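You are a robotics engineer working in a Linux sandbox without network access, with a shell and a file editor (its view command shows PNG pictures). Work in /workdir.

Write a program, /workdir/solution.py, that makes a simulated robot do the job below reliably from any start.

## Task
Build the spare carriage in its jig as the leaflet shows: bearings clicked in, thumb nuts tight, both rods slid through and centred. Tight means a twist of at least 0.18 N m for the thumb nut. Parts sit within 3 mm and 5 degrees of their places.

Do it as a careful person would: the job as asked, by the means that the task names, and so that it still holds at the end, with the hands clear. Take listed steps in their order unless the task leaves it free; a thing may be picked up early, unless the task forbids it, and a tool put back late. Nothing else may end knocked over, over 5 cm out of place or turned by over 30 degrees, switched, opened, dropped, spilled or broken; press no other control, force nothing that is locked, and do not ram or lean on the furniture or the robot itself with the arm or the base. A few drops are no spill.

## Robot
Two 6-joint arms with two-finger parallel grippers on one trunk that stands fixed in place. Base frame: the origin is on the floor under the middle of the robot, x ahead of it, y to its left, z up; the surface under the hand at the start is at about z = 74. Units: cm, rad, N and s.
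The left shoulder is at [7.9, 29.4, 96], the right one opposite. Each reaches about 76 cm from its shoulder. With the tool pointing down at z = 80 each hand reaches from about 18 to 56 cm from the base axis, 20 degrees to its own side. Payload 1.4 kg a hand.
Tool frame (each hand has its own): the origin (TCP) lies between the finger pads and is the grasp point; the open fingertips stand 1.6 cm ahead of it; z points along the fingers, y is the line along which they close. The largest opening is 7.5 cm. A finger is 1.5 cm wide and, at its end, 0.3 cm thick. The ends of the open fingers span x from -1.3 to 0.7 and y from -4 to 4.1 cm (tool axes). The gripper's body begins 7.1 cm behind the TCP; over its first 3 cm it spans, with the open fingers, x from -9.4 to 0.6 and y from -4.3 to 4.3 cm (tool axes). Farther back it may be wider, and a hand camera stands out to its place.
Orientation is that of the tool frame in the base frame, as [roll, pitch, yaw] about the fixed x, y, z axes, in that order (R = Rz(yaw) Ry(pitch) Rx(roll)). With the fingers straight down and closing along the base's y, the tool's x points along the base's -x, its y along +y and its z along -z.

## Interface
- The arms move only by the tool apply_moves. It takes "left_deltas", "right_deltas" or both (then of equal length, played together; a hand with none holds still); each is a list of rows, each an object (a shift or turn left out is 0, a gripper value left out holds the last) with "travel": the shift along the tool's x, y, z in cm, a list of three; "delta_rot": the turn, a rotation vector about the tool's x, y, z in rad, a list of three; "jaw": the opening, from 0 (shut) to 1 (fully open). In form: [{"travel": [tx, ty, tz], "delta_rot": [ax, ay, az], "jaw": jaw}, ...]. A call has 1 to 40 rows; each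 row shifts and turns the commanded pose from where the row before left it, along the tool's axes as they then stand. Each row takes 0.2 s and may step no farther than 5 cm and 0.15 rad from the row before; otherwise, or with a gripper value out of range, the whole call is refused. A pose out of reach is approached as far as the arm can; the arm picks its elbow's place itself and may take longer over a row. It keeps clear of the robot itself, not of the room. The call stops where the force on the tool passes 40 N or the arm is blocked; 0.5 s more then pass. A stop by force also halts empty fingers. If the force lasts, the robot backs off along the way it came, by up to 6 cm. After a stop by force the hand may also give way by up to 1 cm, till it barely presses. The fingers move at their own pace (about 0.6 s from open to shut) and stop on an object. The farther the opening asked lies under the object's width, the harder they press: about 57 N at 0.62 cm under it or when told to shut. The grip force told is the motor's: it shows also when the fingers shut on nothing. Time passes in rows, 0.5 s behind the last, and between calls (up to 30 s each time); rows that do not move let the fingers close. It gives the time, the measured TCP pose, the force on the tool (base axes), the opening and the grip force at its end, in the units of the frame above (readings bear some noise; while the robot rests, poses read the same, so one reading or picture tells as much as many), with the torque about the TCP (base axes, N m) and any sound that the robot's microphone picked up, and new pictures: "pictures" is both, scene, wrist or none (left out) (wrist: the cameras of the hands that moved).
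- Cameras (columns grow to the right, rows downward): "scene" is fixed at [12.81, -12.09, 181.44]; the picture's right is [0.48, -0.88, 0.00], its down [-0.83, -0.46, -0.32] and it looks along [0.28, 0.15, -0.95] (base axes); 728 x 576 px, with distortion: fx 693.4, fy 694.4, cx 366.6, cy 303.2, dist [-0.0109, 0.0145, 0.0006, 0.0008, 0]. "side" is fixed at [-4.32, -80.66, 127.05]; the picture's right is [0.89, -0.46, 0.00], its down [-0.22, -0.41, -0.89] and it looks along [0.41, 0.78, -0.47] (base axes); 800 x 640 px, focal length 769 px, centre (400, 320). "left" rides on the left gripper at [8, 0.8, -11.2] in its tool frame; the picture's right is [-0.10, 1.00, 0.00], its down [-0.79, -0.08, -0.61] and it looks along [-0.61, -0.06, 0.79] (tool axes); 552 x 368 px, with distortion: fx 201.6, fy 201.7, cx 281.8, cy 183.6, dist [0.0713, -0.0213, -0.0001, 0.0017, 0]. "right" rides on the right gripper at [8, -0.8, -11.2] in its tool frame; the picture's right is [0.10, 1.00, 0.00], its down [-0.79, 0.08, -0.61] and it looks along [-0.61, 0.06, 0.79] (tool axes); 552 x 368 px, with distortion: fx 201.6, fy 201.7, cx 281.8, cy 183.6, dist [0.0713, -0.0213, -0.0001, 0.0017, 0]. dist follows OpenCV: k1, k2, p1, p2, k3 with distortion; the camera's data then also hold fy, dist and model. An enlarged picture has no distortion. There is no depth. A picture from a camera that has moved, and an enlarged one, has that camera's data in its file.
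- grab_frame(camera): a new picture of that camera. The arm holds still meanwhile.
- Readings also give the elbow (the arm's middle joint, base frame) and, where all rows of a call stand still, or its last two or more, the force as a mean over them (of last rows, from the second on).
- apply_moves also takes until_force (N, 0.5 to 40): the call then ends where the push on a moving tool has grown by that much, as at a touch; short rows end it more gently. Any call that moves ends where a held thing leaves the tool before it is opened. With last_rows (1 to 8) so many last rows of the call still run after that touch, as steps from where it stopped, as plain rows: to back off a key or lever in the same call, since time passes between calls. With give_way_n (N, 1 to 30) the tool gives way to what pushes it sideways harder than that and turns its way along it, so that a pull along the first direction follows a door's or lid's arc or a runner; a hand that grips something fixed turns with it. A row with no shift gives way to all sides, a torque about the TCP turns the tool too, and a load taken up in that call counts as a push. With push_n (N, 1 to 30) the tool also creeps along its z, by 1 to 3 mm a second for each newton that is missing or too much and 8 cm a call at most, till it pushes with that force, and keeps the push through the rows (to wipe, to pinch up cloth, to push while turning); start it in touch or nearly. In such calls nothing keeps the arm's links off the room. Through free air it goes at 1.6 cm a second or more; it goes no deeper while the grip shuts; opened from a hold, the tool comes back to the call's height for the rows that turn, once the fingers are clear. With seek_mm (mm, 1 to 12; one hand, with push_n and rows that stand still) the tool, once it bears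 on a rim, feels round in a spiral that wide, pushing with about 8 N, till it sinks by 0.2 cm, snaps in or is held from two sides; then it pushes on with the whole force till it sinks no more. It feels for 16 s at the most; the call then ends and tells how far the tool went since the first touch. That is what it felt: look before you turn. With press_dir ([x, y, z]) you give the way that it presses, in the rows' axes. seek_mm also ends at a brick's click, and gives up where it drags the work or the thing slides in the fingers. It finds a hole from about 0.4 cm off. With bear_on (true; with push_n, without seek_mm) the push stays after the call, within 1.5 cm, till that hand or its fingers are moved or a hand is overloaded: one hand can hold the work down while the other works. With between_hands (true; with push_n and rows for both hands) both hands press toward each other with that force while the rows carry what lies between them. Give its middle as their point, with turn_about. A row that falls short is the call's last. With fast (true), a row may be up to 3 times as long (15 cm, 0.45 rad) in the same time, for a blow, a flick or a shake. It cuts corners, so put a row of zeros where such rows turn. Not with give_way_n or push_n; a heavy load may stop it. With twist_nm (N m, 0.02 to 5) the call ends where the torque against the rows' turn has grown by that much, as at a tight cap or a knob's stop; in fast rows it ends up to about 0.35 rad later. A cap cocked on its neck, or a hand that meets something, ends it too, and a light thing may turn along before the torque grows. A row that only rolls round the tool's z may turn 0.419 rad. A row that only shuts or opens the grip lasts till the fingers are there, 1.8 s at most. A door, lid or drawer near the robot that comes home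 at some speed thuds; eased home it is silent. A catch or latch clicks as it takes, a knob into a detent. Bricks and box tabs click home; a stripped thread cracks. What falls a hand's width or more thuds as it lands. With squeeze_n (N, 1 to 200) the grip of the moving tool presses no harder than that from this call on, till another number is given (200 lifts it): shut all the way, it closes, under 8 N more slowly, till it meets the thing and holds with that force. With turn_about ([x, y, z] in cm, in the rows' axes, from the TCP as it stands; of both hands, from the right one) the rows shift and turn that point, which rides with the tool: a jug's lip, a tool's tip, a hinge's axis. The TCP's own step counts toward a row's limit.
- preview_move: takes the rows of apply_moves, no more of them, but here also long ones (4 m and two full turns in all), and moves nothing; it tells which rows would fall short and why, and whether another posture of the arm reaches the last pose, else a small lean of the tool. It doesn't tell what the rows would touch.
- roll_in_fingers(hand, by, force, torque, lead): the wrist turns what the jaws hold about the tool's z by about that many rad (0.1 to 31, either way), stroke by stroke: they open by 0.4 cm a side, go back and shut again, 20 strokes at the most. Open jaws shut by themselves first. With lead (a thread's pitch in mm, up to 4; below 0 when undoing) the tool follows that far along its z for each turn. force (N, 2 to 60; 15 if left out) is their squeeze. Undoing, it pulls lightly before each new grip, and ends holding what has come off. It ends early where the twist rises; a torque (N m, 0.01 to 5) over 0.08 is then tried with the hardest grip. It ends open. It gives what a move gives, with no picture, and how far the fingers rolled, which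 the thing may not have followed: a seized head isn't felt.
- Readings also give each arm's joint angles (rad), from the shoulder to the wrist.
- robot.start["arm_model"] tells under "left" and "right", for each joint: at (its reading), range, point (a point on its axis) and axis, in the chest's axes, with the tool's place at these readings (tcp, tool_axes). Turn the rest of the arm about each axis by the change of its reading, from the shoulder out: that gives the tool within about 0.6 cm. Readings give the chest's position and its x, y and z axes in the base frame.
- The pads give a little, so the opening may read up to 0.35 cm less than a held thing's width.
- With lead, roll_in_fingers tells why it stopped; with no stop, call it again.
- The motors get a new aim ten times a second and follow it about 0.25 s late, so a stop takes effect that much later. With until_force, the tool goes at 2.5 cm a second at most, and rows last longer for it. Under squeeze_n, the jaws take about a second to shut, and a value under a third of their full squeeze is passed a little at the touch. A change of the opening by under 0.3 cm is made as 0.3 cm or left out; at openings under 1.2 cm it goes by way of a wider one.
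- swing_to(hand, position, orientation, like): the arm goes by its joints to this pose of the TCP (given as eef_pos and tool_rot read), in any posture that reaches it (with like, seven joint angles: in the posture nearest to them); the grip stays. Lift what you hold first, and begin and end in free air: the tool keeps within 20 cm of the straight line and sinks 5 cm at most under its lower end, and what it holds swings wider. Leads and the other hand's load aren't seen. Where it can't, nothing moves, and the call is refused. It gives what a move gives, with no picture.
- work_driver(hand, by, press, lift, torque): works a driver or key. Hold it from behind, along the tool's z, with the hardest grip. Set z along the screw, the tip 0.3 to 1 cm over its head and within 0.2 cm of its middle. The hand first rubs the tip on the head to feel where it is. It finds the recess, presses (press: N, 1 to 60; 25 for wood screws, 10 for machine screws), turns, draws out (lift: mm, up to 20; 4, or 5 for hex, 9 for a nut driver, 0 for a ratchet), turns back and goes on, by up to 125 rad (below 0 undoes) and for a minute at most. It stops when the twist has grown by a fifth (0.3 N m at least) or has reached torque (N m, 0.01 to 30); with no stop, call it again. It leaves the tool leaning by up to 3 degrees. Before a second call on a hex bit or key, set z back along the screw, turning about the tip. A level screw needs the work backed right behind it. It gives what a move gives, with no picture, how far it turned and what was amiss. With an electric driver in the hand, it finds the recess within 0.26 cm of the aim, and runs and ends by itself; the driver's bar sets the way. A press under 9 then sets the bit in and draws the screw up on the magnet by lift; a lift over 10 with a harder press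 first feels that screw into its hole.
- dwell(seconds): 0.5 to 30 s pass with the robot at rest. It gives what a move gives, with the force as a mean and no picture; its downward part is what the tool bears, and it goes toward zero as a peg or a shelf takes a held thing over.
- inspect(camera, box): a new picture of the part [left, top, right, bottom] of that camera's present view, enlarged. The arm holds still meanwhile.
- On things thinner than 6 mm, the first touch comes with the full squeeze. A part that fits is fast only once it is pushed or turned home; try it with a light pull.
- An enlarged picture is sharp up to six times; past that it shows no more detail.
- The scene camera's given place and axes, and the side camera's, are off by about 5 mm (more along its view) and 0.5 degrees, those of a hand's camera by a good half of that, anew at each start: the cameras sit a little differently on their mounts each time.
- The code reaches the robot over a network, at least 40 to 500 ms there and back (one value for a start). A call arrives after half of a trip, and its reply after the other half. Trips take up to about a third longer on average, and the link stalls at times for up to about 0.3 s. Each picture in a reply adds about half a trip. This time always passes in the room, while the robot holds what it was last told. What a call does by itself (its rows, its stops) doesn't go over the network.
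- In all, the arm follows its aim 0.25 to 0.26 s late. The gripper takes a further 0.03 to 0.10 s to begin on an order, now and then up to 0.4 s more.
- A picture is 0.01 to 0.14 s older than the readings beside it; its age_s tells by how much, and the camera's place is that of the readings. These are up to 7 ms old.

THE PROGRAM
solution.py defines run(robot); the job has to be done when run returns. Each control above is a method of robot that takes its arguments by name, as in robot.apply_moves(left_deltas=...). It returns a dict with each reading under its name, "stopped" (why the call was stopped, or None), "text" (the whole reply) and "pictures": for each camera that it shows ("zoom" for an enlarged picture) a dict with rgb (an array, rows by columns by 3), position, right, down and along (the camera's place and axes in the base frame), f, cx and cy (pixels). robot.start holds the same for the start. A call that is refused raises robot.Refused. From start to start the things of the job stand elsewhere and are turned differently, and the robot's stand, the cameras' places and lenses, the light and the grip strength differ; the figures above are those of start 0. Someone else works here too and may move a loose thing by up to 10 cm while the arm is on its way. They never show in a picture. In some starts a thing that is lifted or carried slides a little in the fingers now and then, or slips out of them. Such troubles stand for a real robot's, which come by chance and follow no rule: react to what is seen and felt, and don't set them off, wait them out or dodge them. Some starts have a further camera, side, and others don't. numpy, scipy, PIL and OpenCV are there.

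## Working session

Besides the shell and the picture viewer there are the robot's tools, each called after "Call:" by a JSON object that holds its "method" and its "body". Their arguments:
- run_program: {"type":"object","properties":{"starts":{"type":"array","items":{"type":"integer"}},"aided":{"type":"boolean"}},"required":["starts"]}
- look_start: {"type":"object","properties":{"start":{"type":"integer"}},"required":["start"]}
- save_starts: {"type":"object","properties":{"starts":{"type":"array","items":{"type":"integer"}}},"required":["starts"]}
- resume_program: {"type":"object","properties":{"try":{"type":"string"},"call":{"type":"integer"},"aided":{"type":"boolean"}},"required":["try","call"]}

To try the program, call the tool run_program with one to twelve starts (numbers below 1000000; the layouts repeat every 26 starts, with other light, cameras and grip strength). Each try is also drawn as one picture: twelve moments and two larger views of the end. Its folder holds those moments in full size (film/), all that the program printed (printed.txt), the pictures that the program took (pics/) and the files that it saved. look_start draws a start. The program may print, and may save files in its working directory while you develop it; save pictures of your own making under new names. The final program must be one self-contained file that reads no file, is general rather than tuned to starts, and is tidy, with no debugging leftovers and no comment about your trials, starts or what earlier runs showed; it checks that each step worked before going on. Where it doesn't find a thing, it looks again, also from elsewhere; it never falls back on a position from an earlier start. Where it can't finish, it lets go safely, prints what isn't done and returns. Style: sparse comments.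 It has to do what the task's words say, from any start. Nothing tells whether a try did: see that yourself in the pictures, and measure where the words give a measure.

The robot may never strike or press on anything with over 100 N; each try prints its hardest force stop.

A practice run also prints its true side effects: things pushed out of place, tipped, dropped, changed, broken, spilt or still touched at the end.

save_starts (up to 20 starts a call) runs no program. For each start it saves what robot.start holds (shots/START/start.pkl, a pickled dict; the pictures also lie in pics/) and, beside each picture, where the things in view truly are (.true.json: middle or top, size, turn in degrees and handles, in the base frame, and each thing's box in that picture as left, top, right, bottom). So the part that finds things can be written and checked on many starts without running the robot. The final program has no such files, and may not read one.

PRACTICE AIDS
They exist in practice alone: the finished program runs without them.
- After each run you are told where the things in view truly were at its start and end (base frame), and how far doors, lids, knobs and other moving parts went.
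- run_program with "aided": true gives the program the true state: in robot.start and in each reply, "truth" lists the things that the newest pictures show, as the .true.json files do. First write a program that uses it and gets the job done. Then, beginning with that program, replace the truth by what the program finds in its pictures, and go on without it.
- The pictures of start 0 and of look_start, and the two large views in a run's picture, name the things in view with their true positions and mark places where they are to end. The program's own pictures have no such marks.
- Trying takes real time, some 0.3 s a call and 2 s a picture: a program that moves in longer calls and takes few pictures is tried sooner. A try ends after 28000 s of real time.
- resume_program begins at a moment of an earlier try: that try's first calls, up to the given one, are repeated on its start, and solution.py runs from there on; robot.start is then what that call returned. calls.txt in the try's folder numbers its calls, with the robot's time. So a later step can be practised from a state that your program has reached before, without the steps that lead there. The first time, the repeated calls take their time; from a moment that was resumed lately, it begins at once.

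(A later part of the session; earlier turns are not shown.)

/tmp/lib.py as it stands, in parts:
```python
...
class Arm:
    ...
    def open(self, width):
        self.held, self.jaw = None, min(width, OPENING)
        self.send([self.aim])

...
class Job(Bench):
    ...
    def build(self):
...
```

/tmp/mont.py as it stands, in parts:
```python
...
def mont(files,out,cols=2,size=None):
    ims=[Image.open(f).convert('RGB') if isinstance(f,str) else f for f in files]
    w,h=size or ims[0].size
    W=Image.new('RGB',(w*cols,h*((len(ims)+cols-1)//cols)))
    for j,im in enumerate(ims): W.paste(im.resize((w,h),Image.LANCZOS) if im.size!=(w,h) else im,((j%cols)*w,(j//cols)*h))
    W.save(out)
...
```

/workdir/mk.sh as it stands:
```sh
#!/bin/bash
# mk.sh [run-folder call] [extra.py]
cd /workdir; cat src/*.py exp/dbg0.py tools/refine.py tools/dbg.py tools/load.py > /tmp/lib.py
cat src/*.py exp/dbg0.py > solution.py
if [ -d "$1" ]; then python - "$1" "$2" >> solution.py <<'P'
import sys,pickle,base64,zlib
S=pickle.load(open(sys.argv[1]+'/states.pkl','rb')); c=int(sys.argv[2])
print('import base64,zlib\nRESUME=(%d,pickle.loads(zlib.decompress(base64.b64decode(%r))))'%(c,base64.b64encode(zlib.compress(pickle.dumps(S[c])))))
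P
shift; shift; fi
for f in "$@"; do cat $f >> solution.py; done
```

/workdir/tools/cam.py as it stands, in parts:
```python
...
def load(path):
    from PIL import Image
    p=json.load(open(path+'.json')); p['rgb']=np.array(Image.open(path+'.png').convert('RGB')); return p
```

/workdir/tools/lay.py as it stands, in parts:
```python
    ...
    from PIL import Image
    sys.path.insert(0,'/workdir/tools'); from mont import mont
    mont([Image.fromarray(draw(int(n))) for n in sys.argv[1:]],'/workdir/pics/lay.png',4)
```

```bash
cd /workdir && cat src/h_job.py; cat tools/dbg.py tools/load.py tools/refine.py tools/mont.py
```

```text
# ---------------------------------------------------------------- the job

ALONG = about(vec(0, 1, 0))
# The leaflet's steps, in the carriage's axes.
STEPS = ([(BEARING, Pose(ALONG, clip)) for clip in CLIPS]
         + [(IDLER, Pose(p=[x, y, 1.0])) for x, y, _ in PINS]
         + [(SPACER, Pose(p=[x, y, 1.0])) for x, y, _ in STUDS]
         + [(COVER, Pose(p=[0, 0, 2.25]))]
         + [(NUT, Pose(p=[x, y, 3.15])) for x, y, _ in STUDS]
         + [(ROD, Pose(ALONG, [x, 0, 1.05])) for x in (4.2, -4.2)])
# How far from its seat a part first meets its guide, and how it is held (N).
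ENTRY = {BEARING: 0.6, IDLER: 1.6, SPACER: 3.6, COVER: 1.6, NUT: 1.1, ROD: 14.8}
SQUEEZE = {BEARING: 200, IDLER: 25, SPACER: 25, COVER: 40, NUT: 40, ROD: 200}


def stations(kind, seat):
    """The poses through which the hand has to take a part at its seat."""
    if kind is ROD:
        return [seat @ Pose(p=-back * UP) for back in (0, 8, ENTRY[ROD] + 1.5)]
    if kind is NUT:
        return [seat.moved(ENTRY[NUT] * UP).turned(turn * UP) for turn in (0, -0.9)]
    return [seat.moved((0 if kind is BEARING else 0.3) * UP)]


class Job(Bench):
    def placing(self, arm, room, kind, hold, width, place):
        """The best of the poses in which a thing held so can be brought to its place."""
        choices, back = [], hold.inv()
        for seat in seatings(kind, place):
            if (seat.R @ back.R)[2, 2] < -0.5:
                eases = []
                for station in stations(kind, seat):
                    eases.append(room.ease(arm, station @ back, (width + 0.65, width), 0.04 if kind is BEARING else CLEAR))
                    if eases[-1] is None:
                        break
                else:
                    choices.append((min(eases), seat))
        return best(choices)

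    def free_spots(self, room, place):
        """Bare places on the table, handy for the arm that is nearest to the place."""
        base = min((arm.kin.base for arm in self.arms), key=lambda b: norm(b - place.p))
        points = grid(TABLE + 0.8, 1.5, (24, -40, 62, 46)).reshape(-1, 3)
        flat = spatial.cKDTree(room.points[room.points[:, 2] < TABLE + 8, :2])
        free = np.minimum(flat.query(points[:, :2])[0], inset(self.table, points) - 2) * (room.slabs.distance(points - 0.5 * UP) > 0)
        merit = 0.4 * np.minimum(free, 5) - 0.05 * np.abs(np.linalg.norm((points - base)[:, :2], axis=1) - 46)
        merit -= 0.02 * np.abs(points[:, 1] - 0.3 * base[1])
        spots = []
        for i in np.argsort(-merit):
            if free[i] > 2.6 and len(spots) < 12 and all(norm(points[i] - p) > 5 for _, p in spots):
                spots.append((merit[i], points[i]))
        return spots

    def staging(self, arm, room, kind, hold, width, spots):
        """The best way to set a small part down so that it comes to rest as it is needed."""
        attitudes = []
        for yaw, tilt in itertools.product(np.arange(24) * 15 * RAD, TILTS):
            R = tool_axes(yaw, tilt)
            axis = R @ hold.R[:, 2]
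            if kind is BEARING:
                lean, skew = math.asin(min(1, abs(axis[2]))), math.acos(min(1, abs(unit(axis * (1, 1, 0)) @ self.jig.R[:, 1])))
            else:
                lean, skew = math.acos(np.clip(axis[2] if kind is NUT else abs(axis[2]), -1, 1)), 0.0
            fingers = min(R[2] @ (vec(x, 0, 1.49) - hold.p) for x in (FRONT, -0.65))
            drop = max(0.03, 0.15 - fingers - kind.extent(axis))
            if lean < (22 if kind is SPACER else 32) * RAD and skew < 40 * RAD and drop < 0.6:
                attitudes.append((3 * lean + skew + 2 * drop, R, kind.extent(axis) + drop))
        found = None
        for cost, R, height in sorted(attitudes, key=lambda a: a[0]):
            for merit, spot in spots:
                if found and 1.6 + merit - cost < found[0]:
                    break
                tool = Pose(R, vec(*spot[:2], TABLE + height) - R @ hold.p)
                ease = room.ease(arm, tool, (width + 1.0,))
                if ease is not None and (not found or ease + merit - cost > found[0]):
                    found = ease + merit - cost, tool
        return found

    def choose(self, thing, place, arms, near=None):
        """The best grip: one that serves for the place as well, else one to set the thing down with."""
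        room, options = self.room(thing), {}
        for grip in grips(thing):
            for arm in arms:
                ease = room.ease(arm, grip.tool, (grip.span + 0.7, grip.width))
                if ease is not None:
                    merit = ease - grip.cost - (0.8 * near.gap(grip.tool)[1] if near else 0)
                    options[arm, grip.key] = best([(merit, arm, grip), options.get((arm, grip.key), (None,))])
        options = sorted(options.values(), key=lambda o: -o[0])
        spots = self.free_spots(room, place)
        for direct in (True, False) if thing.kind in WANTED else (True,):
            found = None
            for merit, arm, grip in options:
                if found and merit + (1.3 if direct else 2.8) < found[0]:
                    break
                then = (self.placing(arm, room, thing.kind, grip.hold, grip.width, place) if direct else
                        self.staging(arm, room, thing.kind, grip.hold, grip.width, spots))
                if then and (not found or merit + then[0] > found[0]):
                    found = merit + then[0], arm, grip, direct
            if found:
                return found
        return None

    def opening(self, arm, thing, grip):
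        room = self.room(thing)
        return next((grip.span + more for more in (1.8, 1.4, 1.0) if room.clearance(arm, grip.tool, grip.span + more) > 0.25),
                    grip.span + 0.7)

    def pick(self, thing, place):
        """Takes the thing up; gives the arm that holds it, or None after a look that changed the plan."""
        plan = self.choose(thing, place, self.arms)
        if not plan:
            raise Stuck("the " + thing.kind.name + " can't be reached")
        _, arm, grip, direct = plan
        for _ in range(3):
            note('plan', thing.kind.name, thing.pose.p, arm.side, 'direct', direct, 'merit', float(plan[0]), 'z', grip.tool.R[:, 2], 'y', grip.tool.R[:, 1], grip.key)  #DBG
            hover = next((grip.tool.moved(h * UP) for h in (6, 5) if arm.solve(grip.tool.moved(h * UP))[1] > 0.05), grip.tool.moved(4 * UP))
            self.travel(arm, hover, grip.span + 1.8)
            thing = self.find_again(arm, thing)
            plan = thing and self.choose(thing, place, [arm], grip.tool)
            if not plan:
                return None
            before, (_, arm, grip, direct) = grip, plan
            shift, turn = before.tool.gap(grip.tool)
            if shift < 2.5 and turn < 0.4:
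                break
        arm.jaw = self.opening(arm, thing, grip)
        arm.move(grip.tool.moved(3.2 * UP), 1.5)
        arm.move(grip.tool.moved(2.2 * UP))
        before = thing.pose
        if not self.measure(arm, thing):
            self.rise(arm, 4)
            return None
        tool = grip.tool.moved(thing.pose.p - before.p)
        if abs(before.R[2, 2]) < 0.9:
            tool = tool.turned(swing(before.R[:, 2], thing.pose.R[:, 2])[2] * UP, thing.pose.p)
        arm.move(tool.moved(1.6 * UP))
        arm.settle(tool.moved(1.5 * UP), grip.hold.p, 0.06)
        arm.move(tool.moved(0.1 * UP), 0.5, free=False)
        arm.settle(tool, grip.hold.p, 0.08, 2)
        note('at grip', arm.miss(tool, grip.hold.p))  #DBG
        arm.shut(SQUEEZE[thing.kind])
        note('shut', float(arm.width), 'of', float(grip.width))  #DBG
        if not -0.6 < arm.width - grip.width < 0.15:
            arm.open(grip.span + 1.0)
            self.rise(arm, 5)
            return None
        arm.held, arm.gripped = thing, arm.width
        arm.hold = Pose(grip.hold.R, arm.pose().inv()(thing.pose.p) * (1, 0, 1))
        self.rise(arm, 1.2, 0.5)
        self.rise(arm, 4)
        self.measure_held(arm)
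        return arm

    def find_again(self, arm, thing):
        """Looks for the thing at its place and then around it; it may have been moved."""
        for radius in (5, 13):
            found = [t for t in self.look_around(arm, thing.pose.p, radius) if t.kind is thing.kind]
            near = min(found, key=lambda t: norm(t.pose.p - thing.pose.p), default=None)
            if near and (radius > 5 or norm(near.pose.p - thing.pose.p) < 2.5):
                return near
        if thing in self.things:
            self.things.remove(thing)
        return None

    def let_go(self, arm, more=0.7):
        thing = arm.held
        thing.pose = arm.pose() @ arm.hold
        arm.open(arm.width + more + 0.2)
        return thing

    def set_down(self, arm, place):
        thing, room = arm.held, self.room(arm.held)
        found = self.staging(arm, room, thing.kind, arm.hold, arm.width, self.free_spots(room, place))
        if not found:
            raise Stuck("there is no place to set the " + thing.kind.name + " down")
        tool = found[1]
        note('stage', tool.p, (tool @ arm.hold).R[:, 2])  #DBG
        self.travel(arm, tool.moved(4 * UP))
        arm.move(tool.moved(0.8 * UP))
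        self.touch(arm, tool, 0.5)
        self.let_go(arm, 1.0)
        self.rise(arm, 5)
        axis = thing.pose.R[:, 2]
        axis = unit(axis * (1, 1, 0)) if thing.kind is BEARING else UP
        thing.pose = Pose(about(axis), vec(*thing.pose.p[:2], TABLE + thing.kind.extent(axis)))

    def touch(self, arm, tool, beyond):
        """Lowers the tool to a pose, and on by up to so far till it is held up."""
        for depth in np.arange(0, beyond + 0.01, 0.25):
            arm.move(tool.moved(-depth * UP), 0.4, free=False)
            short = -arm.miss(tool.moved(-depth * UP), arm.hold.p)[2]
            note('touch', float(depth), float(short))  #DBG
            if short > 0.15:
                return

    def fetch(self, kind, place):
        """Ends with a part of this kind in a hand that can bring it to the place."""
        for _ in range(10):
            lacking = sum(k is kind for k, _ in STEPS) - sum(t.kind is kind and t.mounted for t in self.things)
            things = sorted(self.loose(kind), key=lambda t: -t.merit)[:lacking]
            if not things:
                self.search(kind)
                continue
            arm = self.pick(min(things, key=lambda t: norm(t.pose.p - place.p)), place)
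            if arm:
                found = self.placing(arm, self.room(arm.held), kind, arm.hold, arm.width + 0.1, place)
                if found:
                    return arm, found[1]
                self.set_down(arm, place)
        raise Stuck("no " + kind.name + " could be fetched")

    def search(self, kind):
        for views in (VIEWS, MORE_VIEWS):
            self.list_parts(self.scan(self.left, views) + self.scan(self.right, views))
            if self.loose(kind):
                return
        raise Stuck("no " + kind.name + " was found")

    def aligned(self, arm, seat):
        """The tool's pose with the held thing at its seat, turned no more than that needs."""
        held = arm.pose() @ arm.hold
        if arm.held.kind is not COVER:
            axis = held.R[:, 2]
            seat = Pose(rot(swing(axis, seat.R[:, 2] * np.sign(axis @ seat.R[:, 2]))) @ held.R, seat.p)
        return seat @ arm.hold.inv()

    def register(self, arm, seat, wide=None):
        """Measures the held thing and the carriage from where the hand stands."""
        held = arm.pose() @ arm.hold
        close = arm.look_at(np.vstack([held(arm.held.kind.points * 1.15), footprint(seat.p + 0.5 * UP, 1.2)]))
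        self.measure_held(arm, close)
        pics = [arm.look_at(self.jig(footprint(0 * UP, 7.5))), close]
        if wide:
            self.sight(arm, pics[:1])
        pose = arm.camera().inv() @ self.jig
        fit = Fit(pics, self.assembly(), pose, stiffness(0.25, 0.006), self.occluders(arm, close) + [(STAND, pose)],
                  reaches=(9, 5, 2.5))
        note('register', fit.support, fit.count, (arm.camera() @ fit.pose)(self.jig.inv()(seat.p)) - seat.p, twist(self.jig, arm.camera() @ fit.pose)[3:] * 57); snap('reg', fit, pics)  #DBG
        if fit.support > 0.55:
            arm.anchor(self.jig, fit.pose)
        return fit.support > 0.55

    def line_up(self, arm, seat):
        """Brings the held thing just above its guide; gives the tool's pose with the thing seated."""
        entry = ENTRY[arm.held.kind]
        self.travel(arm, seat.moved(4 * UP + entry * UP * (entry < 2) + 2.4 * UP * (entry > 2)) @ arm.hold.inv())
        self.sight(arm)
        tool = self.aligned(arm, seat)
        arm.move(tool.moved((entry + 1.3) * UP), 1.5)
        arm.move(tool.moved((entry + 0.8) * UP))
        for _ in range(3):
            self.register(arm, seat)
            tool = self.aligned(arm, seat)
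            miss = arm.miss(tool.moved((entry + 0.8) * UP), arm.hold.p)
            note('line up', miss)  #DBG
            arm.move(tool.moved((entry + 0.5) * UP), 0.5)
            if norm(miss[:2]) < 0.35:
                break
        arm.settle(tool.moved((entry + 0.25) * UP), self.foot(arm))
        note('lined', arm.miss(tool.moved((entry + 0.25) * UP), self.foot(arm)))  #DBG
        return tool

    def foot(self, arm):
        """The held thing's lowest middle point, in the tool's axes."""
        kind = arm.held.kind
        return arm.hold.p - arm.pose().R[2] * (kind.radius if kind is BEARING else kind.half)

    def height(self, arm, tool):
        return -arm.miss(tool, arm.hold.p)[2]

    def click_in(self, arm, seat):
        tool = self.line_up(arm, seat)
        arm.move(tool.moved(0.1 * UP), 0.3, free=False)
        note('on clip', arm.miss(tool, arm.hold.p))  #DBG
        for force in (6, 12, 18, 24, 30):
            arm.glide([arm.solve(tool)[0]] * 4, -force * UP)
            note('press', force, arm.miss(tool, arm.hold.p), arm.clicked, arm.reply[arm.side + '_ft_force'])  #DBG
            if arm.clicked:
                break
        arm.glide([arm.links()] * 4, free=False)
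        note('eased', arm.miss(tool, arm.hold.p))  #DBG

    def slip_on(self, arm, seat):
        tool, entry = self.line_up(arm, seat), ENTRY[arm.held.kind]
        arm.move(tool.moved((entry - 0.5) * UP), 0.25, free=False)
        note('entering', arm.miss(tool.moved((entry - 0.5) * UP), self.foot(arm)))  #DBG
        if self.height(arm, tool) > entry - 0.3:
            arm.glide(arm.line(arm.pose(), tool.moved((entry - 0.6) * UP), 0.25), -4 * UP)
            note('pushed', arm.miss(tool.moved((entry - 0.6) * UP), self.foot(arm)))  #DBG
        if self.height(arm, tool) > entry - 0.3:
            self.register(arm, seat)  #DBG
            self.rise(arm, 2)
            return False
        arm.move(tool.moved(0.3 * UP), 0.5, free=False)
        note('down', arm.miss(tool.moved(0.3 * UP), self.foot(arm)))  #DBG
        return True

    def seated(self, arm, thing, seat):
        """Looks whether a thing that was let go sits at its seat."""
        pic = arm.look_at(seat(thing.kind.points * 1.3))
        pose = pic.pose.inv() @ seat
        others = [pic.hand, (self.assembly(), pic.pose.inv() @ self.jig)]
        scale = pic.f / pose.p[2]
        fit = Fit([pic], thing.kind.solids, pose, stiffness(vec(0.1, 0.1, 0.3), 0.05, pic.pose.R.T), others,
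                  reaches=(0.25 * scale, 0.1 * scale, 3, 2.5))
        note('seated', fit.support, fit.count, twist(seat, pic.pose @ fit.pose) * [1, 1, 1, 57, 57, 57]); snap('seated', fit, [pic])  #DBG
        return True

    def mount(self, kind, place):
        arm, seat = self.fetch(kind, place)
        checkpoint(self, 'held', arm=arm.side, seat=seat)  #DBG
        if kind is BEARING:
            self.click_in(arm, seat)
        else:
            for _ in range(3):
                if self.slip_on(arm, seat):
                    break
        thing = self.let_go(arm)
        self.rise(arm, 1.5, 0.5)
        self.rise(arm, 3)
        self.seated(arm, thing, seat)
        thing.pose, thing.mounted = seat, True
        self.rise(arm, 2)

    def build(self):
        if not self.jig:
            self.survey()
        for kind, pose in STEPS[:10]:
            place = self.jig @ pose
            if not any(t.mounted and t.kind is kind and norm(t.pose.p - place.p) < 1 for t in self.things):
                checkpoint(self, kind.name)  #DBG
                self.mount(kind, place)
        checkpoint(self, 'end')  #DBG
def overlay(pic,fits=(),wire=(),k=2,gamma=0.8):
    im=cv2.resize((255*(np.clip(pic.rgb,0,255)/255)**gamma).astype(np.uint8),None,fx=k,fy=k,interpolation=cv2.INTER_CUBIC)
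    P=lambda p:tuple(np.clip(np.round((np.asarray(p)+.5)*k*16-8),-1e6,1e6).astype(int).tolist())
    for solids,pose in wire:
        for s in solids:
            px=pic.pixel(pose(s.corners))
            for a,b,_,_ in s.edges: cv2.line(im,P(px[a]),P(px[b]),(0,255,255),1,cv2.LINE_AA,4)
    for f in fits:
        i=0
        for o in f.outlines:
            uv=o.pic.pixel(f.pose(o.points))
            if o.pic is pic:
                for j,p in enumerate(uv): cv2.circle(im,P(p),16,(0,255,0) if f.good[i+j] else (255,0,0),-1,cv2.LINE_AA,4)
            i+=len(uv)
    from PIL import Image
    return Image.fromarray(im)
def mkpic(e,pose=None):
    R,p=e['pose'] if pose is None else (pose.R,pose.p)
    return Picture(dict(f=e['f'],cx=e['c'][0],cy=e['c'][1],rgb=e['rgb'],right=R[:,0],down=R[:,1],along=R[:,2],position=p))
def load10(n):
    L=pickle.load(open(f'/workdir/runs/010_start{n}/log.pkl','rb')); jig=Pose(*L[-1]['jig']); out=[]
    for side in('left','right'):
        a=Arm.__new__(Arm); a.kin=Kinematics(side,vec(6,30 if side=='left' else -30,96)); a.side=side
        a.errors=[e for e in L if e['tag']=='cal' and e['side']==side][-1]['errors']
        for e in L:
            if e.get('side')==side and 'rgb' in e:
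                pic=mkpic(e,a.model(e['q'],a.errors)@Pose(*e['eye'])); pic.tint=vec(-.16,-.2); pic.tag=e['tag']; pic.side=side; pic.hand=(finger_solids(e['width']),Pose(*e['eye']).inv()); out.append(pic)
    return jig,out
def refine(P,model,views,names,rounds=3,firm=None,others=None,args=None,reach=4,prior=0.1):
    """views: list of [pics,pose]; joint linearised fit of parameters"""
    firm=stiffness(2,.1) if firm is None else firm
    for rd in range(rounds):
        H=np.eye(len(names))/prior**2; g=np.zeros(len(names)); sup=[]
        for vi,v in enumerate(views):
            ex=(args[vi],) if args else (); S=model(P,*ex); Sd={n:model({**P,n:P[n]+1e-3},*ex) for n in names}
            oth=others[vi] if others else ()
            fm=firm[vi] if isinstance(firm,list) else firm
            f=Fit(v[0],S,v[1],fm,oth,reaches=(reach,reach if rd<rounds-2 else 2.5),prior=v[2] if len(v)>2 else None); v[1]=f.pose; sup.append(f.support)
            rows=[]
            if f.count<5: continue
            A=np.vstack([s.corners[s.edges[:,0]] for s in S]); B=np.vstack([s.corners[s.edges[:,1]] for s in S])
            for o in f.outlines:
                D=B-A; t=np.clip(np.einsum('pec,ec->pe',o.points[:,None]-A,D)/np.maximum((D*D).sum(1),1e-12),0,1)
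                e=np.linalg.norm(A+t[...,None]*D-o.points[:,None],axis=2).argmin(1); t=t[np.arange(len(e)),e][:,None]
                X=f.pose(o.points); gg=o.pic.f/X[:,2:]*np.c_[o.normals,-np.sum(o.normals*X[:,:2],1)/X[:,2]]
                cols=[]
                for n in names:
                    A2=np.vstack([s.corners[s.edges[:,0]] for s in Sd[n]]); B2=np.vstack([s.corners[s.edges[:,1]] for s in Sd[n]])
                    d=((A2-A)[e]*(1-t)+(B2-B)[e]*t)/1e-3
                    cols.append(np.sum(gg*(d@f.pose.R.T),1))
                rows.append(np.c_[np.array(cols).T,gg,np.cross(X-f.pose.p,gg)])
            J=np.vstack(rows); w=f.weight/(1+f.count/40)/.25; M=J.T@(J*w[:,None]); b=J.T@(w*f.miss); k=len(names); M[k:,k:]+=fm
            if len(v)>2: b[k:]+=fm@np.r_[v[2].p-f.pose.p,rotvec(v[2].R@f.pose.R.T)]
            Z=M[:k,k:]@np.linalg.inv(M[k:,k:]); H+=M[:k,:k]-Z@M[k:,:k]; g+=b[:k]-Z@b[k:]
        d=np.linalg.solve(H,g)
        for n,x in zip(names,d): P[n]+=x
    sd=np.sqrt(np.diag(np.linalg.inv(H)))
    print(np.round(sup,2)); print(' '.join(f'{n}={P[n]:.3f}({s:.3f})' for n,s in zip(names,sd)))
import sys
from PIL import Image
def mont(files,out,cols=2,size=None):
    ims=[Image.open(f).convert('RGB') if isinstance(f,str) else f for f in files]
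    w,h=size or ims[0].size
    W=Image.new('RGB',(w*cols,h*((len(ims)+cols-1)//cols)))
    for j,im in enumerate(ims): W.paste(im.resize((w,h),Image.LANCZOS) if im.size!=(w,h) else im,((j%cols)*w,(j//cols)*h))
    W.save(out)
if __name__=='__main__':
    mont(sys.argv[3:],sys.argv[1],int(sys.argv[2]))
```

View /workdir/start0/pics/000_scene.png

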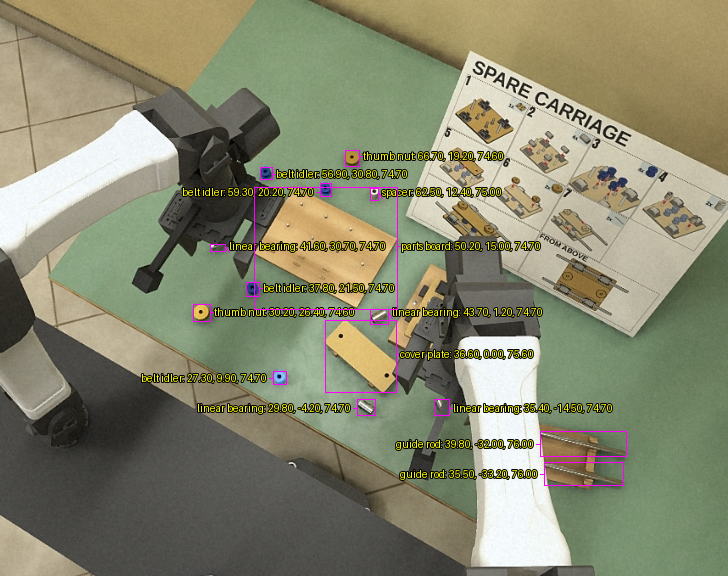

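```bash
cd /workdir && cat > exp/x1.py <<'E'
def main(job,extra):
    global STEPS
    STEPS=STEPS[:2]
    job.build()
E
./mk.sh exp/x1.py && python -c "import solution"
```

```text
(no output)
```

Call:
{"method": "run_program", "body": {"starts": [1066,1074]}}

```text
start 1066: the program ran to its end; ended at 95 s after 49 calls; force stops 0; side effects: none; picture: runs/011_start1066/film.png
truly, at the start (base frame, cm): belt idler middle [59.3, 20.2, 74.7], turned -139.0 degrees; belt idler middle [37.8, 21.5, 74.7], turned -111.0 degrees; belt idler middle [56.9, 30.8, 74.7], turned -175.0 degrees; belt idler middle [27.3, 9.9, 74.7], turned -167.0 degrees; spacer middle [62.5, 12.4, 75.0], turned 130.0 degrees; spacer middle [58.0, -12.4, 75.0], turned -106.0 degrees; guide rod middle [35.5, -33.2, 76.0], turned -74.0 degrees; guide rod middle [39.8, -32.0, 76.0], turned -74.0 degrees; cover plate middle [36.6, 0.0, 75.6], turned -102.0 degrees; linear bearing middle [41.6, 30.7, 74.7], turned 147.0 degrees; linear bearing middle [29.8, -4.2, 74.7], turned -97.0 degrees; linear bearing middle [35.4, -14.5, 74.7], turned 53.0 degrees; linear bearing middle [43.7, 1.2, 74.7], turned 151.0 degrees; thumb nut middle [30.2, 26.4, 74.6], turned 30.0 degrees; thumb nut middle [66.7, 19.2, 74.6], turned -27.0 degrees; plate rest middle [36.6, 0.0, 74.7], turned -102.0 degrees
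truly, at the end (base frame, cm): belt idler middle [59.3, 20.2, 74.7], turned -139.0 degrees; belt idler middle [37.8, 21.5, 74.7], turned -111.0 degrees; belt idler middle [56.9, 30.8, 74.7], turned -175.0 degrees; belt idler middle [27.3, 9.9, 74.7], turned -167.0 degrees; spacer middle [62.5, 12.4, 75.0], turned 130.0 degrees; spacer middle [58.0, -12.4, 75.0], turned -106.0 degrees; guide rod middle [35.5, -33.2, 76.0], turned -74.0 degrees; guide rod middle [39.8, -32.0, 76.0], turned -74.0 degrees; cover plate middle [36.6, 0.0, 75.6], turned -102.0 degrees; linear bearing middle [41.6, 30.7, 74.7], turned 147.0 degrees; linear bearing middle [29.8, -4.2, 74.7], turned -97.0 degrees; linear bearing middle [35.4, -14.5, 74.7], turned 53.0 degrees; linear bearing middle [43.7, 1.2, 74.7], turned 151.0 degrees; thumb nut middle [30.2, 26.4, 74.6], turned 30.0 degrees; thumb nut middle [66.7, 19.2, 74.6], turned -27.0 degrees; plate rest middle [36.6, 0.0, 74.7], turned -102.0 degrees

start 1074: the program ran to its end; ended at 139 s after 81 calls; force stops 0; side effects: pc base is still touched; pc bearing0 is still touched; picture: runs/011_start1074/film.png
truly, at the start (base frame, cm): belt idler middle [61.3, 10.1, 74.7], turned 30.0 degrees; belt idler middle [41.0, 11.4, 74.7], turned -145.0 degrees; belt idler middle [34.4, 32.3, 74.7], turned -130.0 degrees; belt idler middle [38.9, 30.9, 74.7], turned 35.0 degrees; spacer middle [50.7, 40.6, 75.0], turned 179.0 degrees; spacer middle [63.8, 31.4, 75.0], turned 71.0 degrees; guide rod middle [30.8, -11.4, 76.0], turned -103.0 degrees; guide rod middle [35.1, -12.4, 76.0], turned -103.0 degrees; cover plate middle [32.5, 15.9, 75.6], turned -88.0 degrees; linear bearing middle [31.2, 5.9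, 74.7], turned 151.0 degrees; linear bearing middle [24.1, 13.2, 74.7], turned 85.0 degrees; linear bearing middle [62.9, 21.4, 74.7], turned 36.0 degrees; linear bearing middle [59.5, 40.8, 74.7], turned -116.0 degrees; thumb nut middle [36.1, 4.8, 74.6], turned -156.0 degrees; thumb nut middle [46.9, -13.2, 74.6], turned 136.0 degrees; plate rest middle [32.5, 15.9, 74.7], turned -88.0 degrees
truly, at the end (base frame, cm): belt idler middle [61.3, 10.1, 74.7], turned 30.0 degrees; belt idler middle [41.0, 11.4, 74.7], turned -145.0 degrees; belt idler middle [34.4, 32.3, 74.7], turned -130.0 degrees; belt idler middle [38.9, 30.9, 74.7], turned 35.0 degrees; spacer middle [50.7, 40.6, 75.0], turned 179.0 degrees; spacer middle [63.8, 31.4, 75.0], turned 71.0 degrees; guide rod middle [30.8, -11.4, 76.0], turned -103.0 degrees; guide rod middle [35.1, -12.4, 76.0], turned -103.0 degrees; cover plate middle [32.5, 15.9, 75.6], turned -88.0 degrees; linear bearing middle [52.3, 3.6, 77.5], turned 89.0 degrees; linear bearing middle [24.1, 13.2, 74.7], turned 85.0 degrees; linear bearing middle [62.9, 21.4, 74.7], turned 36.0 degrees; linear bearing middle [59.5, 40.8, 74.7], turned -116.0 degrees; thumb nut middle [36.1, 4.8, 74.6], turned -156.0 degrees; thumb nut middle [46.9, -13.2, 74.6], turned 136.0 degrees; carriage base middle [48.2, 0.0, 77.8], turned -90.0 degrees
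```

```bash
cd /workdir; cat runs/011_start1066/log.txt; echo ------; cat runs/011_start1074/log.txt
```

```text
     0 c4 travel left [26. 48. 98.] rise 0 least 9.00
     6 c5    text left left joints allow a turn about the tool's z of: [1.92, -2.269]
     6 c5 travel right [ 44. -10.  98.] rise 0 least 9.00
     9 c6    text right right joints allow a turn about the tool's z of: [1.571, -2.618]
     9 c7 jig 0.88 519
     9 c7 travel right [ 44.45 -11.94  94.3 ] rise 0 least 9.00
    12 c8    text right right joints allow a turn about the tool's z of: [2.094, -2.094]
    12 c9 sight right doubt 0.15 sup 0.90 866 [ 0.08 -0.11 -0.05  0.29 -0.13  0.1 ]
    12 c9 travel right [ 44.5  -11.92  89.3 ] rise 0 least 9.00
    15 c10    text right right joints allow a turn about the tool's z of: [1.396, -2.793]
    15 c11 sight right doubt 0.15 sup 0.91 1043 [ 0.13 -0.04 -0.03 -0.15  0.1   0.05]
    15 c11 travel right [ 44.25 -12.03  85.3 ] rise 0 least 7.11
    20 c12    text right right joints allow a turn about the tool's z of: [2.793, -1.396]
    20 c13 sight right doubt 0.18 sup 0.87 976 [ 0.2  -0.06  0.06 -0.04 -0.19  0.04]
    20 c13 travel right [ 42.72 -12.73  84.3 ] rise 0 least 6.10
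    23 c14    text right right joints allow a turn about the tool's z of: [2.094, -2.094]
    23 c15 sight right doubt 0.18 sup 0.92 851 [ 0.15  0.11  0.01 -0.19 -0.26  0.25]
    23 c15 travel right [ 45.93 -25.26  88.3 ] rise 0 least 6.16
    27 c16    text right right joints allow a turn about the tool's z of: [2.793, -1.396]
    27 c17 sight right doubt 0.11 sup 0.90 727 [-0.11 -0.25  0.12 -0.05 -0.2  -0.47]
    27 c17 travel right [ 52. -22. 102.] rise 0 least 9.00
    31 c18    text right right joints allow a turn about the tool's z of: [1.92, -2.269]
    31 c20 travel right [ 30. -12. 100.] rise 0 least 9.00
    34 c21    text right right joints allow a turn about the tool's z of: [1.745, -2.443]
    34 c23 travel right [ 30. -35. 100.] rise 0 least 9.00
    38 c24    text right right joints allow a turn about the tool's z of: [2.269, -1.92]
    38 c26 travel right [ 26. -48.  98.] rise 0 least 9.00
    41 c27    text right right joints allow a turn about the tool's z of: [2.269, -2.094]
    41 c27 travel left [40.69 -4.55 94.3 ] rise 0 least 9.00
    47 c28    text left left joints allow a turn about the tool's z of: [2.094, -2.094]
    47 c29 sight left doubt 3.03 sup 0.95 863 [ 0.77 -0.69  0.21  0.91 -1.59  3.53]
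    47 c29 travel left [43.6  -7.37 89.3 ] rise 0 least 9.00
    50 c30    text left left joints allow a turn about the tool's z of: [2.618, -1.396]
    50 c31 sight left doubt 0.21 sup 0.89 870 [ 0.18 -0.06 -0.04  0.14  0.06  0.1 ]
    50 c31 travel left [44.84 -8.57 85.3 ] rise 0 least 3.46
    55 c32    text left left joints allow a turn about the tool's z of: [1.396, -2.793]
    55 c33 sight left doubt 0.20 sup 0.95 899 [-0.08 -0.06  0.06  0.15  0.22 -0.13]
    55 c33 travel left [43.63 -7.4  84.3 ] rise 3 least 3.11
    59 c34    text left left joints allow a turn about the tool's z of: [1.92, -2.094]
    59 c35 sight left doubt 0.17 sup 0.89 942 [ 0.02  0.04 -0.    0.1   0.31  0.25]
    59 c35 travel left [46.17  4.15 88.3 ] rise 0 least 4.85
    63 c36    text left left joints allow a turn about the tool's z of: [1.396, -2.793]
    63 c37 sight left doubt 0.09 sup 0.97 778 [-0.02 -0.01  0.01 -0.08 -0.09  0.02]
    63 c37 travel left [ 52.  22. 102.] rise 0 least 9.00
    68 c38    text left left joints allow a turn about the tool's z of: [2.094, -2.094]
    68 c40 travel left [ 30.  12. 100.] rise 0 least 9.00
    71 c41    text left left joints allow a turn about the tool's z of: [2.443, -1.745]
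    71 c43 travel left [ 30.  35. 100.] rise 0 least 9.00
    75 c44    text left left joints allow a turn about the tool's z of: [1.92, -2.443]
    75 c46 fixtures [('jig', 0.0, array([ 48.08, -10.73])), ('parts board', 0.84, array([50. , 14.5])), ('cover rest', 0.89, array([36.5, -0.5])), ('rod rest', 0.8, array([ 37.  , -33.75])), ('leaflet', 0.92, array([ 61. , -16.5]))]
    75 c46 part nut [30.42 26.09 74.56] [-0.19  0.24  0.95] 2.06
    75 c46 part idler [57.11 30.29 74.59] [-0.04 -0.01  1.  ] 2.02
    75 c46 part idler [59.28 18.79 74.56] [-0.04 -0.04  1.  ] 2.02
    75 c46 part idler [27.22  9.87 74.6 ] [-0.01  0.02  1.  ] 2.00
    75 c46 part nut [66.58 18.59 74.55] [0.02 0.03 1.  ] 1.97
    75 c46 part spacer [ 57.63 -12.68  74.87] [-0.    0.01  1.  ] 1.96
    75 c46 part idler [38.13 21.47 74.58] [-0.02 -0.07  1.  ] 1.94
    75 c46 part bearing [29.95 -4.47 74.55] [ 0.11  0.99 -0.02] 1.87
    75 c46 part spacer [62.4  11.85 74.9 ] [0.02 0.04 1.  ] 1.86
    75 c46 part bearing [43.86  0.83 74.77] [-0.88  0.46  0.05] 1.85
    75 c46 part bearing [41.94 30.11 74.7 ] [-0.83  0.56 -0.01] 1.73
    75 c46 part bearing [ 34.97 -15.63  74.66] [ 0.6   0.79 -0.06] 1.69
    75 c46 CHECKPOINT bearing call 46
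    75 c46 plan bearing [43.86  0.83 74.77] right direct True merit 2.26 z [ 0.12  0.23 -0.97] y [-0.89  0.46  0.  ] (np.int64(0), np.int64(12), np.int64(0), np.int64(1), np.int64(0), np.int64(5))
    75 c46 travel left [26. 48. 98.] rise 0 least 9.00
    88 c47    text left left joints allow a turn about the tool's z of: [1.92, -2.269]
    88 c47 travel right [43.77  0.66 82.04] rise 3 least 4.12
    95 c48    text right right joints allow a turn about the tool's z of: [2.443, -1.571]
    95 c49 sight right doubt 0.14 sup 0.93 271 [ 0.2   0.01  0.36 -2.93 -0.37  0.22]
    95 c49 refit parts board 1.00 59 [0.32 0.   0.01]
    95 c49 refit cover 0.68 244 [-0.07 -0.23 -0.12]
    95 c49   seen bearing [43.64  0.52 74.34] [-0.88  0.48  0.01] [  0.76   0.96 101.     1.82]
    95 c49 Traceback (most recent call last):
  File "solution.py", line 1886, in run
    main(job,extra)
    ~~~~^^^^^^^^^^^
  File "solution.py", line 1894, in main
    job.build()
    ~~~~~~~~~^^
  File "solution.py", line 1820, in build
    self.mount(kind, place)
    ~~~~~~~~~~^^^^^^^^^^^^^
  File "solution.py", line 1798, in mount
    arm, seat = self.fetch(kind, place)
                ~~~~~~~~~~^^^^^^^^^^^^^
  File "solution.py", line 1692, in fetch
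    arm = self.pick(min(things, key=lambda t: norm(t.pose.p - place.p)), place)
  File "solution.py", line 1600, in pick
    raise Stuck("the " + thing.kind.name + " can't be reached")
<run_path>.Stuck: the bearing can't be reached

------
     0 c4 travel left [26. 48. 98.] rise 0 least 9.00
     6 c5    text left left joints allow a turn about the tool's z of: [1.92, -2.269]
     6 c5 travel right [ 44. -10.  98.] rise 0 least 9.00
     9 c6    text right right joints allow a turn about the tool's z of: [1.571, -2.618]
     9 c7 jig 0.87 491
     9 c7 travel right [45.23 -0.03 94.3 ] rise 0 least 9.00
    12 c8    text right right joints allow a turn about the tool's z of: [2.094, -2.094]
    12 c9 sight right doubt 0.32 sup 0.88 768 [ 0.56 -0.14 -0.24  0.25  0.04  0.23]
    12 c9 travel right [45.27 -0.   89.3 ] rise 0 least 9.00
    16 c10    text right right joints allow a turn about the tool's z of: [1.396, -2.793]
    16 c11 sight right doubt 0.14 sup 0.93 1027 [ 0.04  0.12 -0.21  0.24 -0.05 -0.08]
    16 c11 travel right [45.05 -0.17 85.3 ] rise 0 least 3.74
    21 c12    text right right joints allow a turn about the tool's z of: [2.793, -1.396]
    21 c13 sight right doubt 0.16 sup 0.91 914 [ 0.22  0.1  -0.04  0.16 -0.07  0.05]
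    21 c13 travel right [43.7  -1.17 84.3 ] rise 0 least 3.66
    24 c14    text right right joints allow a turn about the tool's z of: [2.094, -2.094]
    24 c15 sight right doubt 0.18 sup 0.86 965 [ 0.1   0.17 -0.03  0.01 -0.2  -0.02]
    24 c15 travel right [ 46.53 -13.06  88.3 ] rise 0 least 6.13
    28 c16    text right right joints allow a turn about the tool's z of: [2.793, -1.396]
    28 c17 sight right doubt 0.09 sup 0.89 660 [ 0.03 -0.18  0.    0.17 -0.16 -0.21]
    28 c17 travel right [ 52. -22. 102.] rise 0 least 9.00
    32 c18    text right right joints allow a turn about the tool's z of: [1.92, -2.094]
    32 c20 travel right [ 30. -12. 100.] rise 0 least 9.00
    36 c21    text right right joints allow a turn about the tool's z of: [1.745, -2.443]
    36 c23 travel right [ 30. -35. 100.] rise 0 least 9.00
    40 c24    text right right joints allow a turn about the tool's z of: [2.443, -1.745]
    40 c26 travel right [ 26. -48.  98.] rise 0 least 9.00
    43 c27    text right right joints allow a turn about the tool's z of: [2.269, -1.92]
    43 c27 travel left [45.14  3.3  94.3 ] rise 0 least 9.00
    49 c28    text left left joints allow a turn about the tool's z of: [2.094, -2.094]
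    49 c29 sight left doubt 2.90 sup 0.92 845 [-1.79  0.34  1.02 -0.07  1.44 -0.4 ]
    49 c29 travel left [45.18  3.27 89.3 ] rise 0 least 9.00
    52 c30    text left left joints allow a turn about the tool's z of: [2.793, -1.222]
    52 c31 sight left doubt 0.17 sup 0.92 959 [ 0.02 -0.09 -0.13  0.34  0.15  0.05]
    52 c31 travel left [44.95  3.42 85.3 ] rise 0 least 3.27
    57 c32    text left left joints allow a turn about the tool's z of: [1.396, -2.618]
    57 c33 sight left doubt 0.19 sup 0.96 845 [ 0.01  0.12  0.17 -0.06  0.5   0.28]
    57 c33 travel left [43.55  4.35 84.3 ] rise 0 least 2.29
    61 c34    text left left joints allow a turn about the tool's z of: [2.094, -1.92]
    61 c35 sight left doubt 0.19 sup 0.85 925 [-0.08  0.13 -0.1   0.13  0.49 -0.03]
    61 c35 travel left [46.49 16.4  88.3 ] rise 0 least 5.96
    64 c36    text left left joints allow a turn about the tool's z of: [1.571, -2.618]
    64 c37 sight left doubt 0.11 sup 0.99 711 [-0.01 -0.27  0.12  0.09 -0.06  0.33]
    64 c37 travel left [ 52.  22. 102.] rise 0 least 9.00
    68 c38    text left left joints allow a turn about the tool's z of: [2.269, -1.92]
    68 c40 travel left [ 30.  12. 100.] rise 0 least 9.00
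    72 c41    text left left joints allow a turn about the tool's z of: [2.618, -1.571]
    72 c43 travel left [ 30.  35. 100.] rise 0 least 9.00
    76 c44    text left left joints allow a turn about the tool's z of: [2.094, -2.269]
    76 c46 fixtures [('jig', 0.0, array([48.55,  1.69])), ('parts board', 0.85, array([51.  , 27.25])), ('cover rest', 0.86, array([33.25, 18.  ])), ('rod rest', 0.82, array([32.75, -9.75])), ('leaflet', 0.91, array([70.25,  2.25]))]
    76 c46 part idler [35.85 34.28 74.69] [-0.02 -0.02  1.  ] 2.03
    76 c46 part idler [40.31 32.71 74.67] [-0.01 -0.01  1.  ] 2.02
    76 c46 part idler [41.21 14.14 74.6 ] [-0.02  0.03  1.  ] 2.00
    76 c46 part idler [61.78 12.   74.56] [-0.02  0.    1.  ] 1.98
    76 c46 part nut [36.25  6.03 74.54] [0.02 0.04 1.  ] 1.97
    76 c46 part idler [41.33 12.45 74.55] [-0.04 -0.02  1.  ] 1.94
    76 c46 part spacer [65.06 33.13 74.96] [-0.02 -0.01  1.  ] 1.92
    76 c46 part spacer [52.46 41.88 74.88] [-0.03 -0.02  1.  ] 1.87
    76 c46 part nut [36.    7.96 74.62] [-0.01 -0.02  1.  ] 1.84
    76 c46 part nut [ 46.8  -11.43  74.58] [0.02 0.04 1.  ] 1.82
    76 c46 part bearing [31.77  8.1  74.81] [-0.85  0.52 -0.01] 1.77
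    76 c46 part bearing [61.21 41.64 74.66] [ 0.5   0.86 -0.06] 1.74
    76 c46 part bearing [24.68 16.55 74.65] [0.1  0.99 0.06] 1.71
    76 c46 part bearing [63.69 23.21 74.65] [ 0.84  0.54 -0.08] 1.70
    76 c46 part nut [46.53 -9.98 74.86] [ 0.02 -0.01  1.  ] 1.69
    76 c46 part nut [44.83 -8.51 75.34] [ 0.74 -0.36  0.56] 1.42
    76 c46 part bearing [31.37  6.73 75.22] [ 0.41 -0.82  0.41] 1.41
    76 c46 CHECKPOINT bearing call 46
    76 c46 plan bearing [31.77  8.1  74.81] right direct True merit 1.91 z [ 0.13  0.22 -0.97] y [-0.85  0.52  0.  ] (np.int64(0), np.int64(12), np.int64(0), np.int64(1), np.int64(0), np.int64(5))
    76 c46 travel left [26. 48. 98.] rise 0 least 9.00
    89 c47    text left left joints allow a turn about the tool's z of: [2.094, -2.269]
    89 c47 travel right [31.68  7.93 82.08] rise 0 least 4.58
    95 c48    text right right joints allow a turn about the tool's z of: [2.094, -2.094]
    95 c49 refit cover 0.74 69 [ 0.06  0.57 -0.02]
    95 c49   seen nut [36.83  7.35 74.44] [-0.02  0.02  1.  ] [  0.99   0.92 167.     2.01]
    95 c49   seen bearing [31.85  8.55 74.64] [-0.87  0.49  0.04] [  0.66   0.79 110.     1.55]
    98 c50    text right right joints allow a turn about the tool's z of: [2.094, -1.92]
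    99 c51    text right right joints allow a turn about the tool's z of: [2.094, -1.92]
    99 c52 measure bearing 0.65 144 [-0.11  0.1   0.08] [-0.86  0.51  0.02] lift 0.03
   101 c53    text right right joints allow a turn about the tool's z of: [2.094, -2.094]
   102 c54    text right right joints allow a turn about the tool's z of: [2.094, -2.094]
   103 c55    text right right joints allow a turn about the tool's z of: [2.094, -2.094]
   104 c56    text right right joints allow a turn about the tool's z of: [2.094, -2.094]
   105 c57    text right right joints allow a turn about the tool's z of: [2.094, -2.094]
   107 c58    text right right joints allow a turn about the tool's z of: [2.094, -1.92]
   108 c59    text right right joints allow a turn about the tool's z of: [2.094, -1.92]
   109 c60    text right right joints allow a turn about the tool's z of: [2.094, -1.92]
   109 c60 at grip [-0.11 -0.14 -0.06]
   110 c61    text right right joints allow a turn about the tool's z of: [2.094, -1.92]
   110 c61 shut 2.34 of 2.40
   112 c62    text right right joints allow a turn about the tool's z of: [2.094, -1.92]
   114 c63    text right right joints allow a turn about the tool's z of: [2.094, -1.92]
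   114 c64 held bearing 0.89 88 1 [ 0.09  0.01 -0.28 -0.1  -0.29  0.45] w 2.34
   114 c64 CHECKPOINT held call 64
   114 c64 travel right [52.73  5.15 83.03] rise 3 least 3.35
   119 c65    text right right joints allow a turn about the tool's z of: [1.396, -2.793]
   119 c66 sight right doubt 0.13 sup 0.89 549 [ 0.01  0.13 -0.03  0.18  0.    0.02]
   121 c67    text right right joints allow a turn about the tool's z of: [1.396, -2.793]
   122 c68    text right right joints allow a turn about the tool's z of: [1.396, -2.793]
   122 c69 held bearing 0.76 132 4 [ -0.14  -0.     0.25  -0.51 -22.48   0.36] w 2.34
   122 c70 register 0.76 865 [ 0.03  0.02 -0.01] [-0.03 -0.33 -0.13]
   122 c70 line up [-0.23  0.13  0.39]
   124 c71    text right right joints allow a turn about the tool's z of: [1.396, -2.793]
   125 c72    text right right joints allow a turn about the tool's z of: [1.396, -2.793]
   126 c73    text right right joints allow a turn about the tool's z of: [1.396, -2.793]
   127 c74    text right right joints allow a turn about the tool's z of: [1.396, -2.793]
   128 c75    text right right joints allow a turn about the tool's z of: [1.396, -2.793]
   128 c75 lined [-0.05 -0.11 -0.19]
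   130 c76    text right right joints allow a turn about the tool's z of: [1.396, -2.793]
   130 c76 on clip [-0.1   0.03 -0.07]
   132 c77    text right right joints allow a turn about the tool's z of: [1.396, -2.793]
   132 c77 press 6 [-0.01  0.06  0.16] False [2.6, 3.0, 3.8]
   134 c78    text right right joints allow a turn about the tool's z of: [1.396, -2.793]
   134 c78 press 12 [0.2  0.06 0.41] False [-4.9, -5.1, 11.8]
   135 c79    text right right joints allow a turn about the tool's z of: [1.396, -2.793]
   135 c79 press 18 [0.29 0.15 0.66] False [5.5, 5.2, 14.9]
   138 c80    text right right joints allow a turn about the tool's z of: [1.396, -2.793] | stops so far: 1 | stopped in row 5 (right hand): the arm was blocked (hand on something outside); the commanded pose is now the measured one
   138 c81 Traceback (most recent call last):
  File "solution.py", line 1886, in run
    main(job,extra)
    ~~~~^^^^^^^^^^^
  File "solution.py", line 1894, in main
    job.build()
    ~~~~~~~~~^^
  File "solution.py", line 1820, in build
    self.mount(kind, place)
    ~~~~~~~~~~^^^^^^^^^^^^^
  File "solution.py", line 1801, in mount
    self.click_in(arm, seat)
    ~~~~~~~~~~~~~^^^^^^^^^^^
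  File "solution.py", line 1764, in click_in
    arm.glide([arm.solve(tool)[0]] * 4, -force * UP)
    ~~~~~~~~~^^^^^^^^^^^^^^^^^^^^^^^^^^^^^^^^^^^^^^^
  File "solution.py", line 690, in glide
    self.send(aims + aims[-1:] * rest)
    ~~~~~~~~~^^^^^^^^^^^^^^^^^^^^^^^^^
  File "solution.py", line 672, in send
    raise Setback(stopped)
<run_path>.Setback: stopped in row 5 (right hand): the arm was blocked (hand on something outside); the commanded pose is now the measured one
```

```bash
cd /workdir && cat > tools/show.py <<'E'
"""show.py RUN out idx... : pictures from log.pkl with the fits drawn"""
import sys,pickle,numpy as np,cv2
from PIL import Image
sys.path.insert(0,'/workdir/tools'); from mont import mont
def draw(e,k=1,dots=True):
    im=cv2.resize((255*(e['rgb']/255)**0.8).astype(np.uint8),None,fx=k,fy=k,interpolation=cv2.INTER_CUBIC)
    for f in e['fits']*dots:
        for uv,good in f['uv']:
            for p,g in zip(uv,good): cv2.circle(im,tuple(np.round((p+.5)*k*16-8).astype(int).tolist()),14,(0,255,0) if g else (255,0,0),-1,cv2.LINE_AA,4)
    return im
if __name__=='__main__':
    import glob
    L=pickle.load(open(glob.glob('/workdir/runs/'+sys.argv[1]+'*/log.pkl')[0],'rb'))['pics']
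    if len(sys.argv)==2:
        for i,e in enumerate(L): print(i,round(e['t']),e['side'],round(e['f']),e['rgb'].shape,e['held'],[(f['tag'],round(f['support'],2)) for f in e['fits']])
    else:
        ims=[]
        for a in sys.argv[2:]:
            i=int(a.rstrip('n')); im=draw(L[i],1,not a.endswith('n')); cv2.putText(im,str(i),(5,25),0,0.8,(255,255,0),2); ims.append(Image.fromarray(im))
        mont(ims,'/tmp/o.png',2 if len(ims)>1 else 1,None if len(ims)<=4 else (690,460))
E
python tools/show.py 011_start1074; ls runs/011_start1074 runs/011_start1074/film
```

```text
0 0 right 455 (372, 552, 3) None []
1 0 left 466 (372, 552, 3) None []
2 9 right 358 (372, 552, 3) None [('jig', 0.87)]
3 12 right 486 (372, 552, 3) None [('sight', 0.88)]
4 16 right 475 (372, 552, 3) None [('sight', 0.93)]
5 21 right 427 (372, 552, 3) None [('sight', 0.91)]
6 24 right 442 (372, 552, 3) None [('sight', 0.86)]
7 28 right 699 (372, 552, 3) None [('sight', 0.89)]
8 32 right 420 (372, 552, 3) None []
9 32 right 425 (372, 552, 3) None []
10 36 right 420 (372, 552, 3) None []
11 36 right 425 (372, 552, 3) None []
12 40 right 420 (372, 552, 3) None []
13 40 right 425 (372, 552, 3) None []
14 49 left 514 (372, 552, 3) None [('sight', 0.92)]
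15 52 left 447 (372, 552, 3) None [('sight', 0.92)]
16 57 left 411 (372, 552, 3) None [('sight', 0.96)]
17 61 left 423 (372, 552, 3) None [('sight', 0.85)]
18 64 left 693 (372, 552, 3) None [('sight', 0.99)]
19 68 left 420 (372, 552, 3) None []
20 68 left 425 (372, 552, 3) None []
21 72 left 420 (372, 552, 3) None []
22 72 left 425 (372, 552, 3) None []
23 76 left 420 (372, 552, 3) None []
24 76 left 425 (372, 552, 3) None []
25 95 right 659 (372, 552, 3) None [('refit', 0.74), ('seen', 0.92), ('seen', 0.79)]
26 99 right 1214 (372, 552, 3) None [('measure', 0.65)]
27 114 right 1214 (372, 552, 3) bearing [('held', 0.89)]
28 119 right 249 (372, 552, 3) bearing [('sight', 0.89)]
29 122 right 1214 (372, 552, 3) bearing [('held', 0.76), ('reg', 0.76)]
30 122 right 318 (372, 552, 3) bearing [('reg', 0.76)]
runs/011_start1074:
calls.txt
film
film.png
log.pkl
log.txt
pics
printed.txt
solution.py
states.pkl

runs/011_start1074/film:
00_0s.png
01_13s.png
02_21s.png
03_36s.png
04_49s.png
05_64s.png
06_72s.png
07_95s.png
08_107s.png
09_121s.png
10_128s.png
11_139s.png
```

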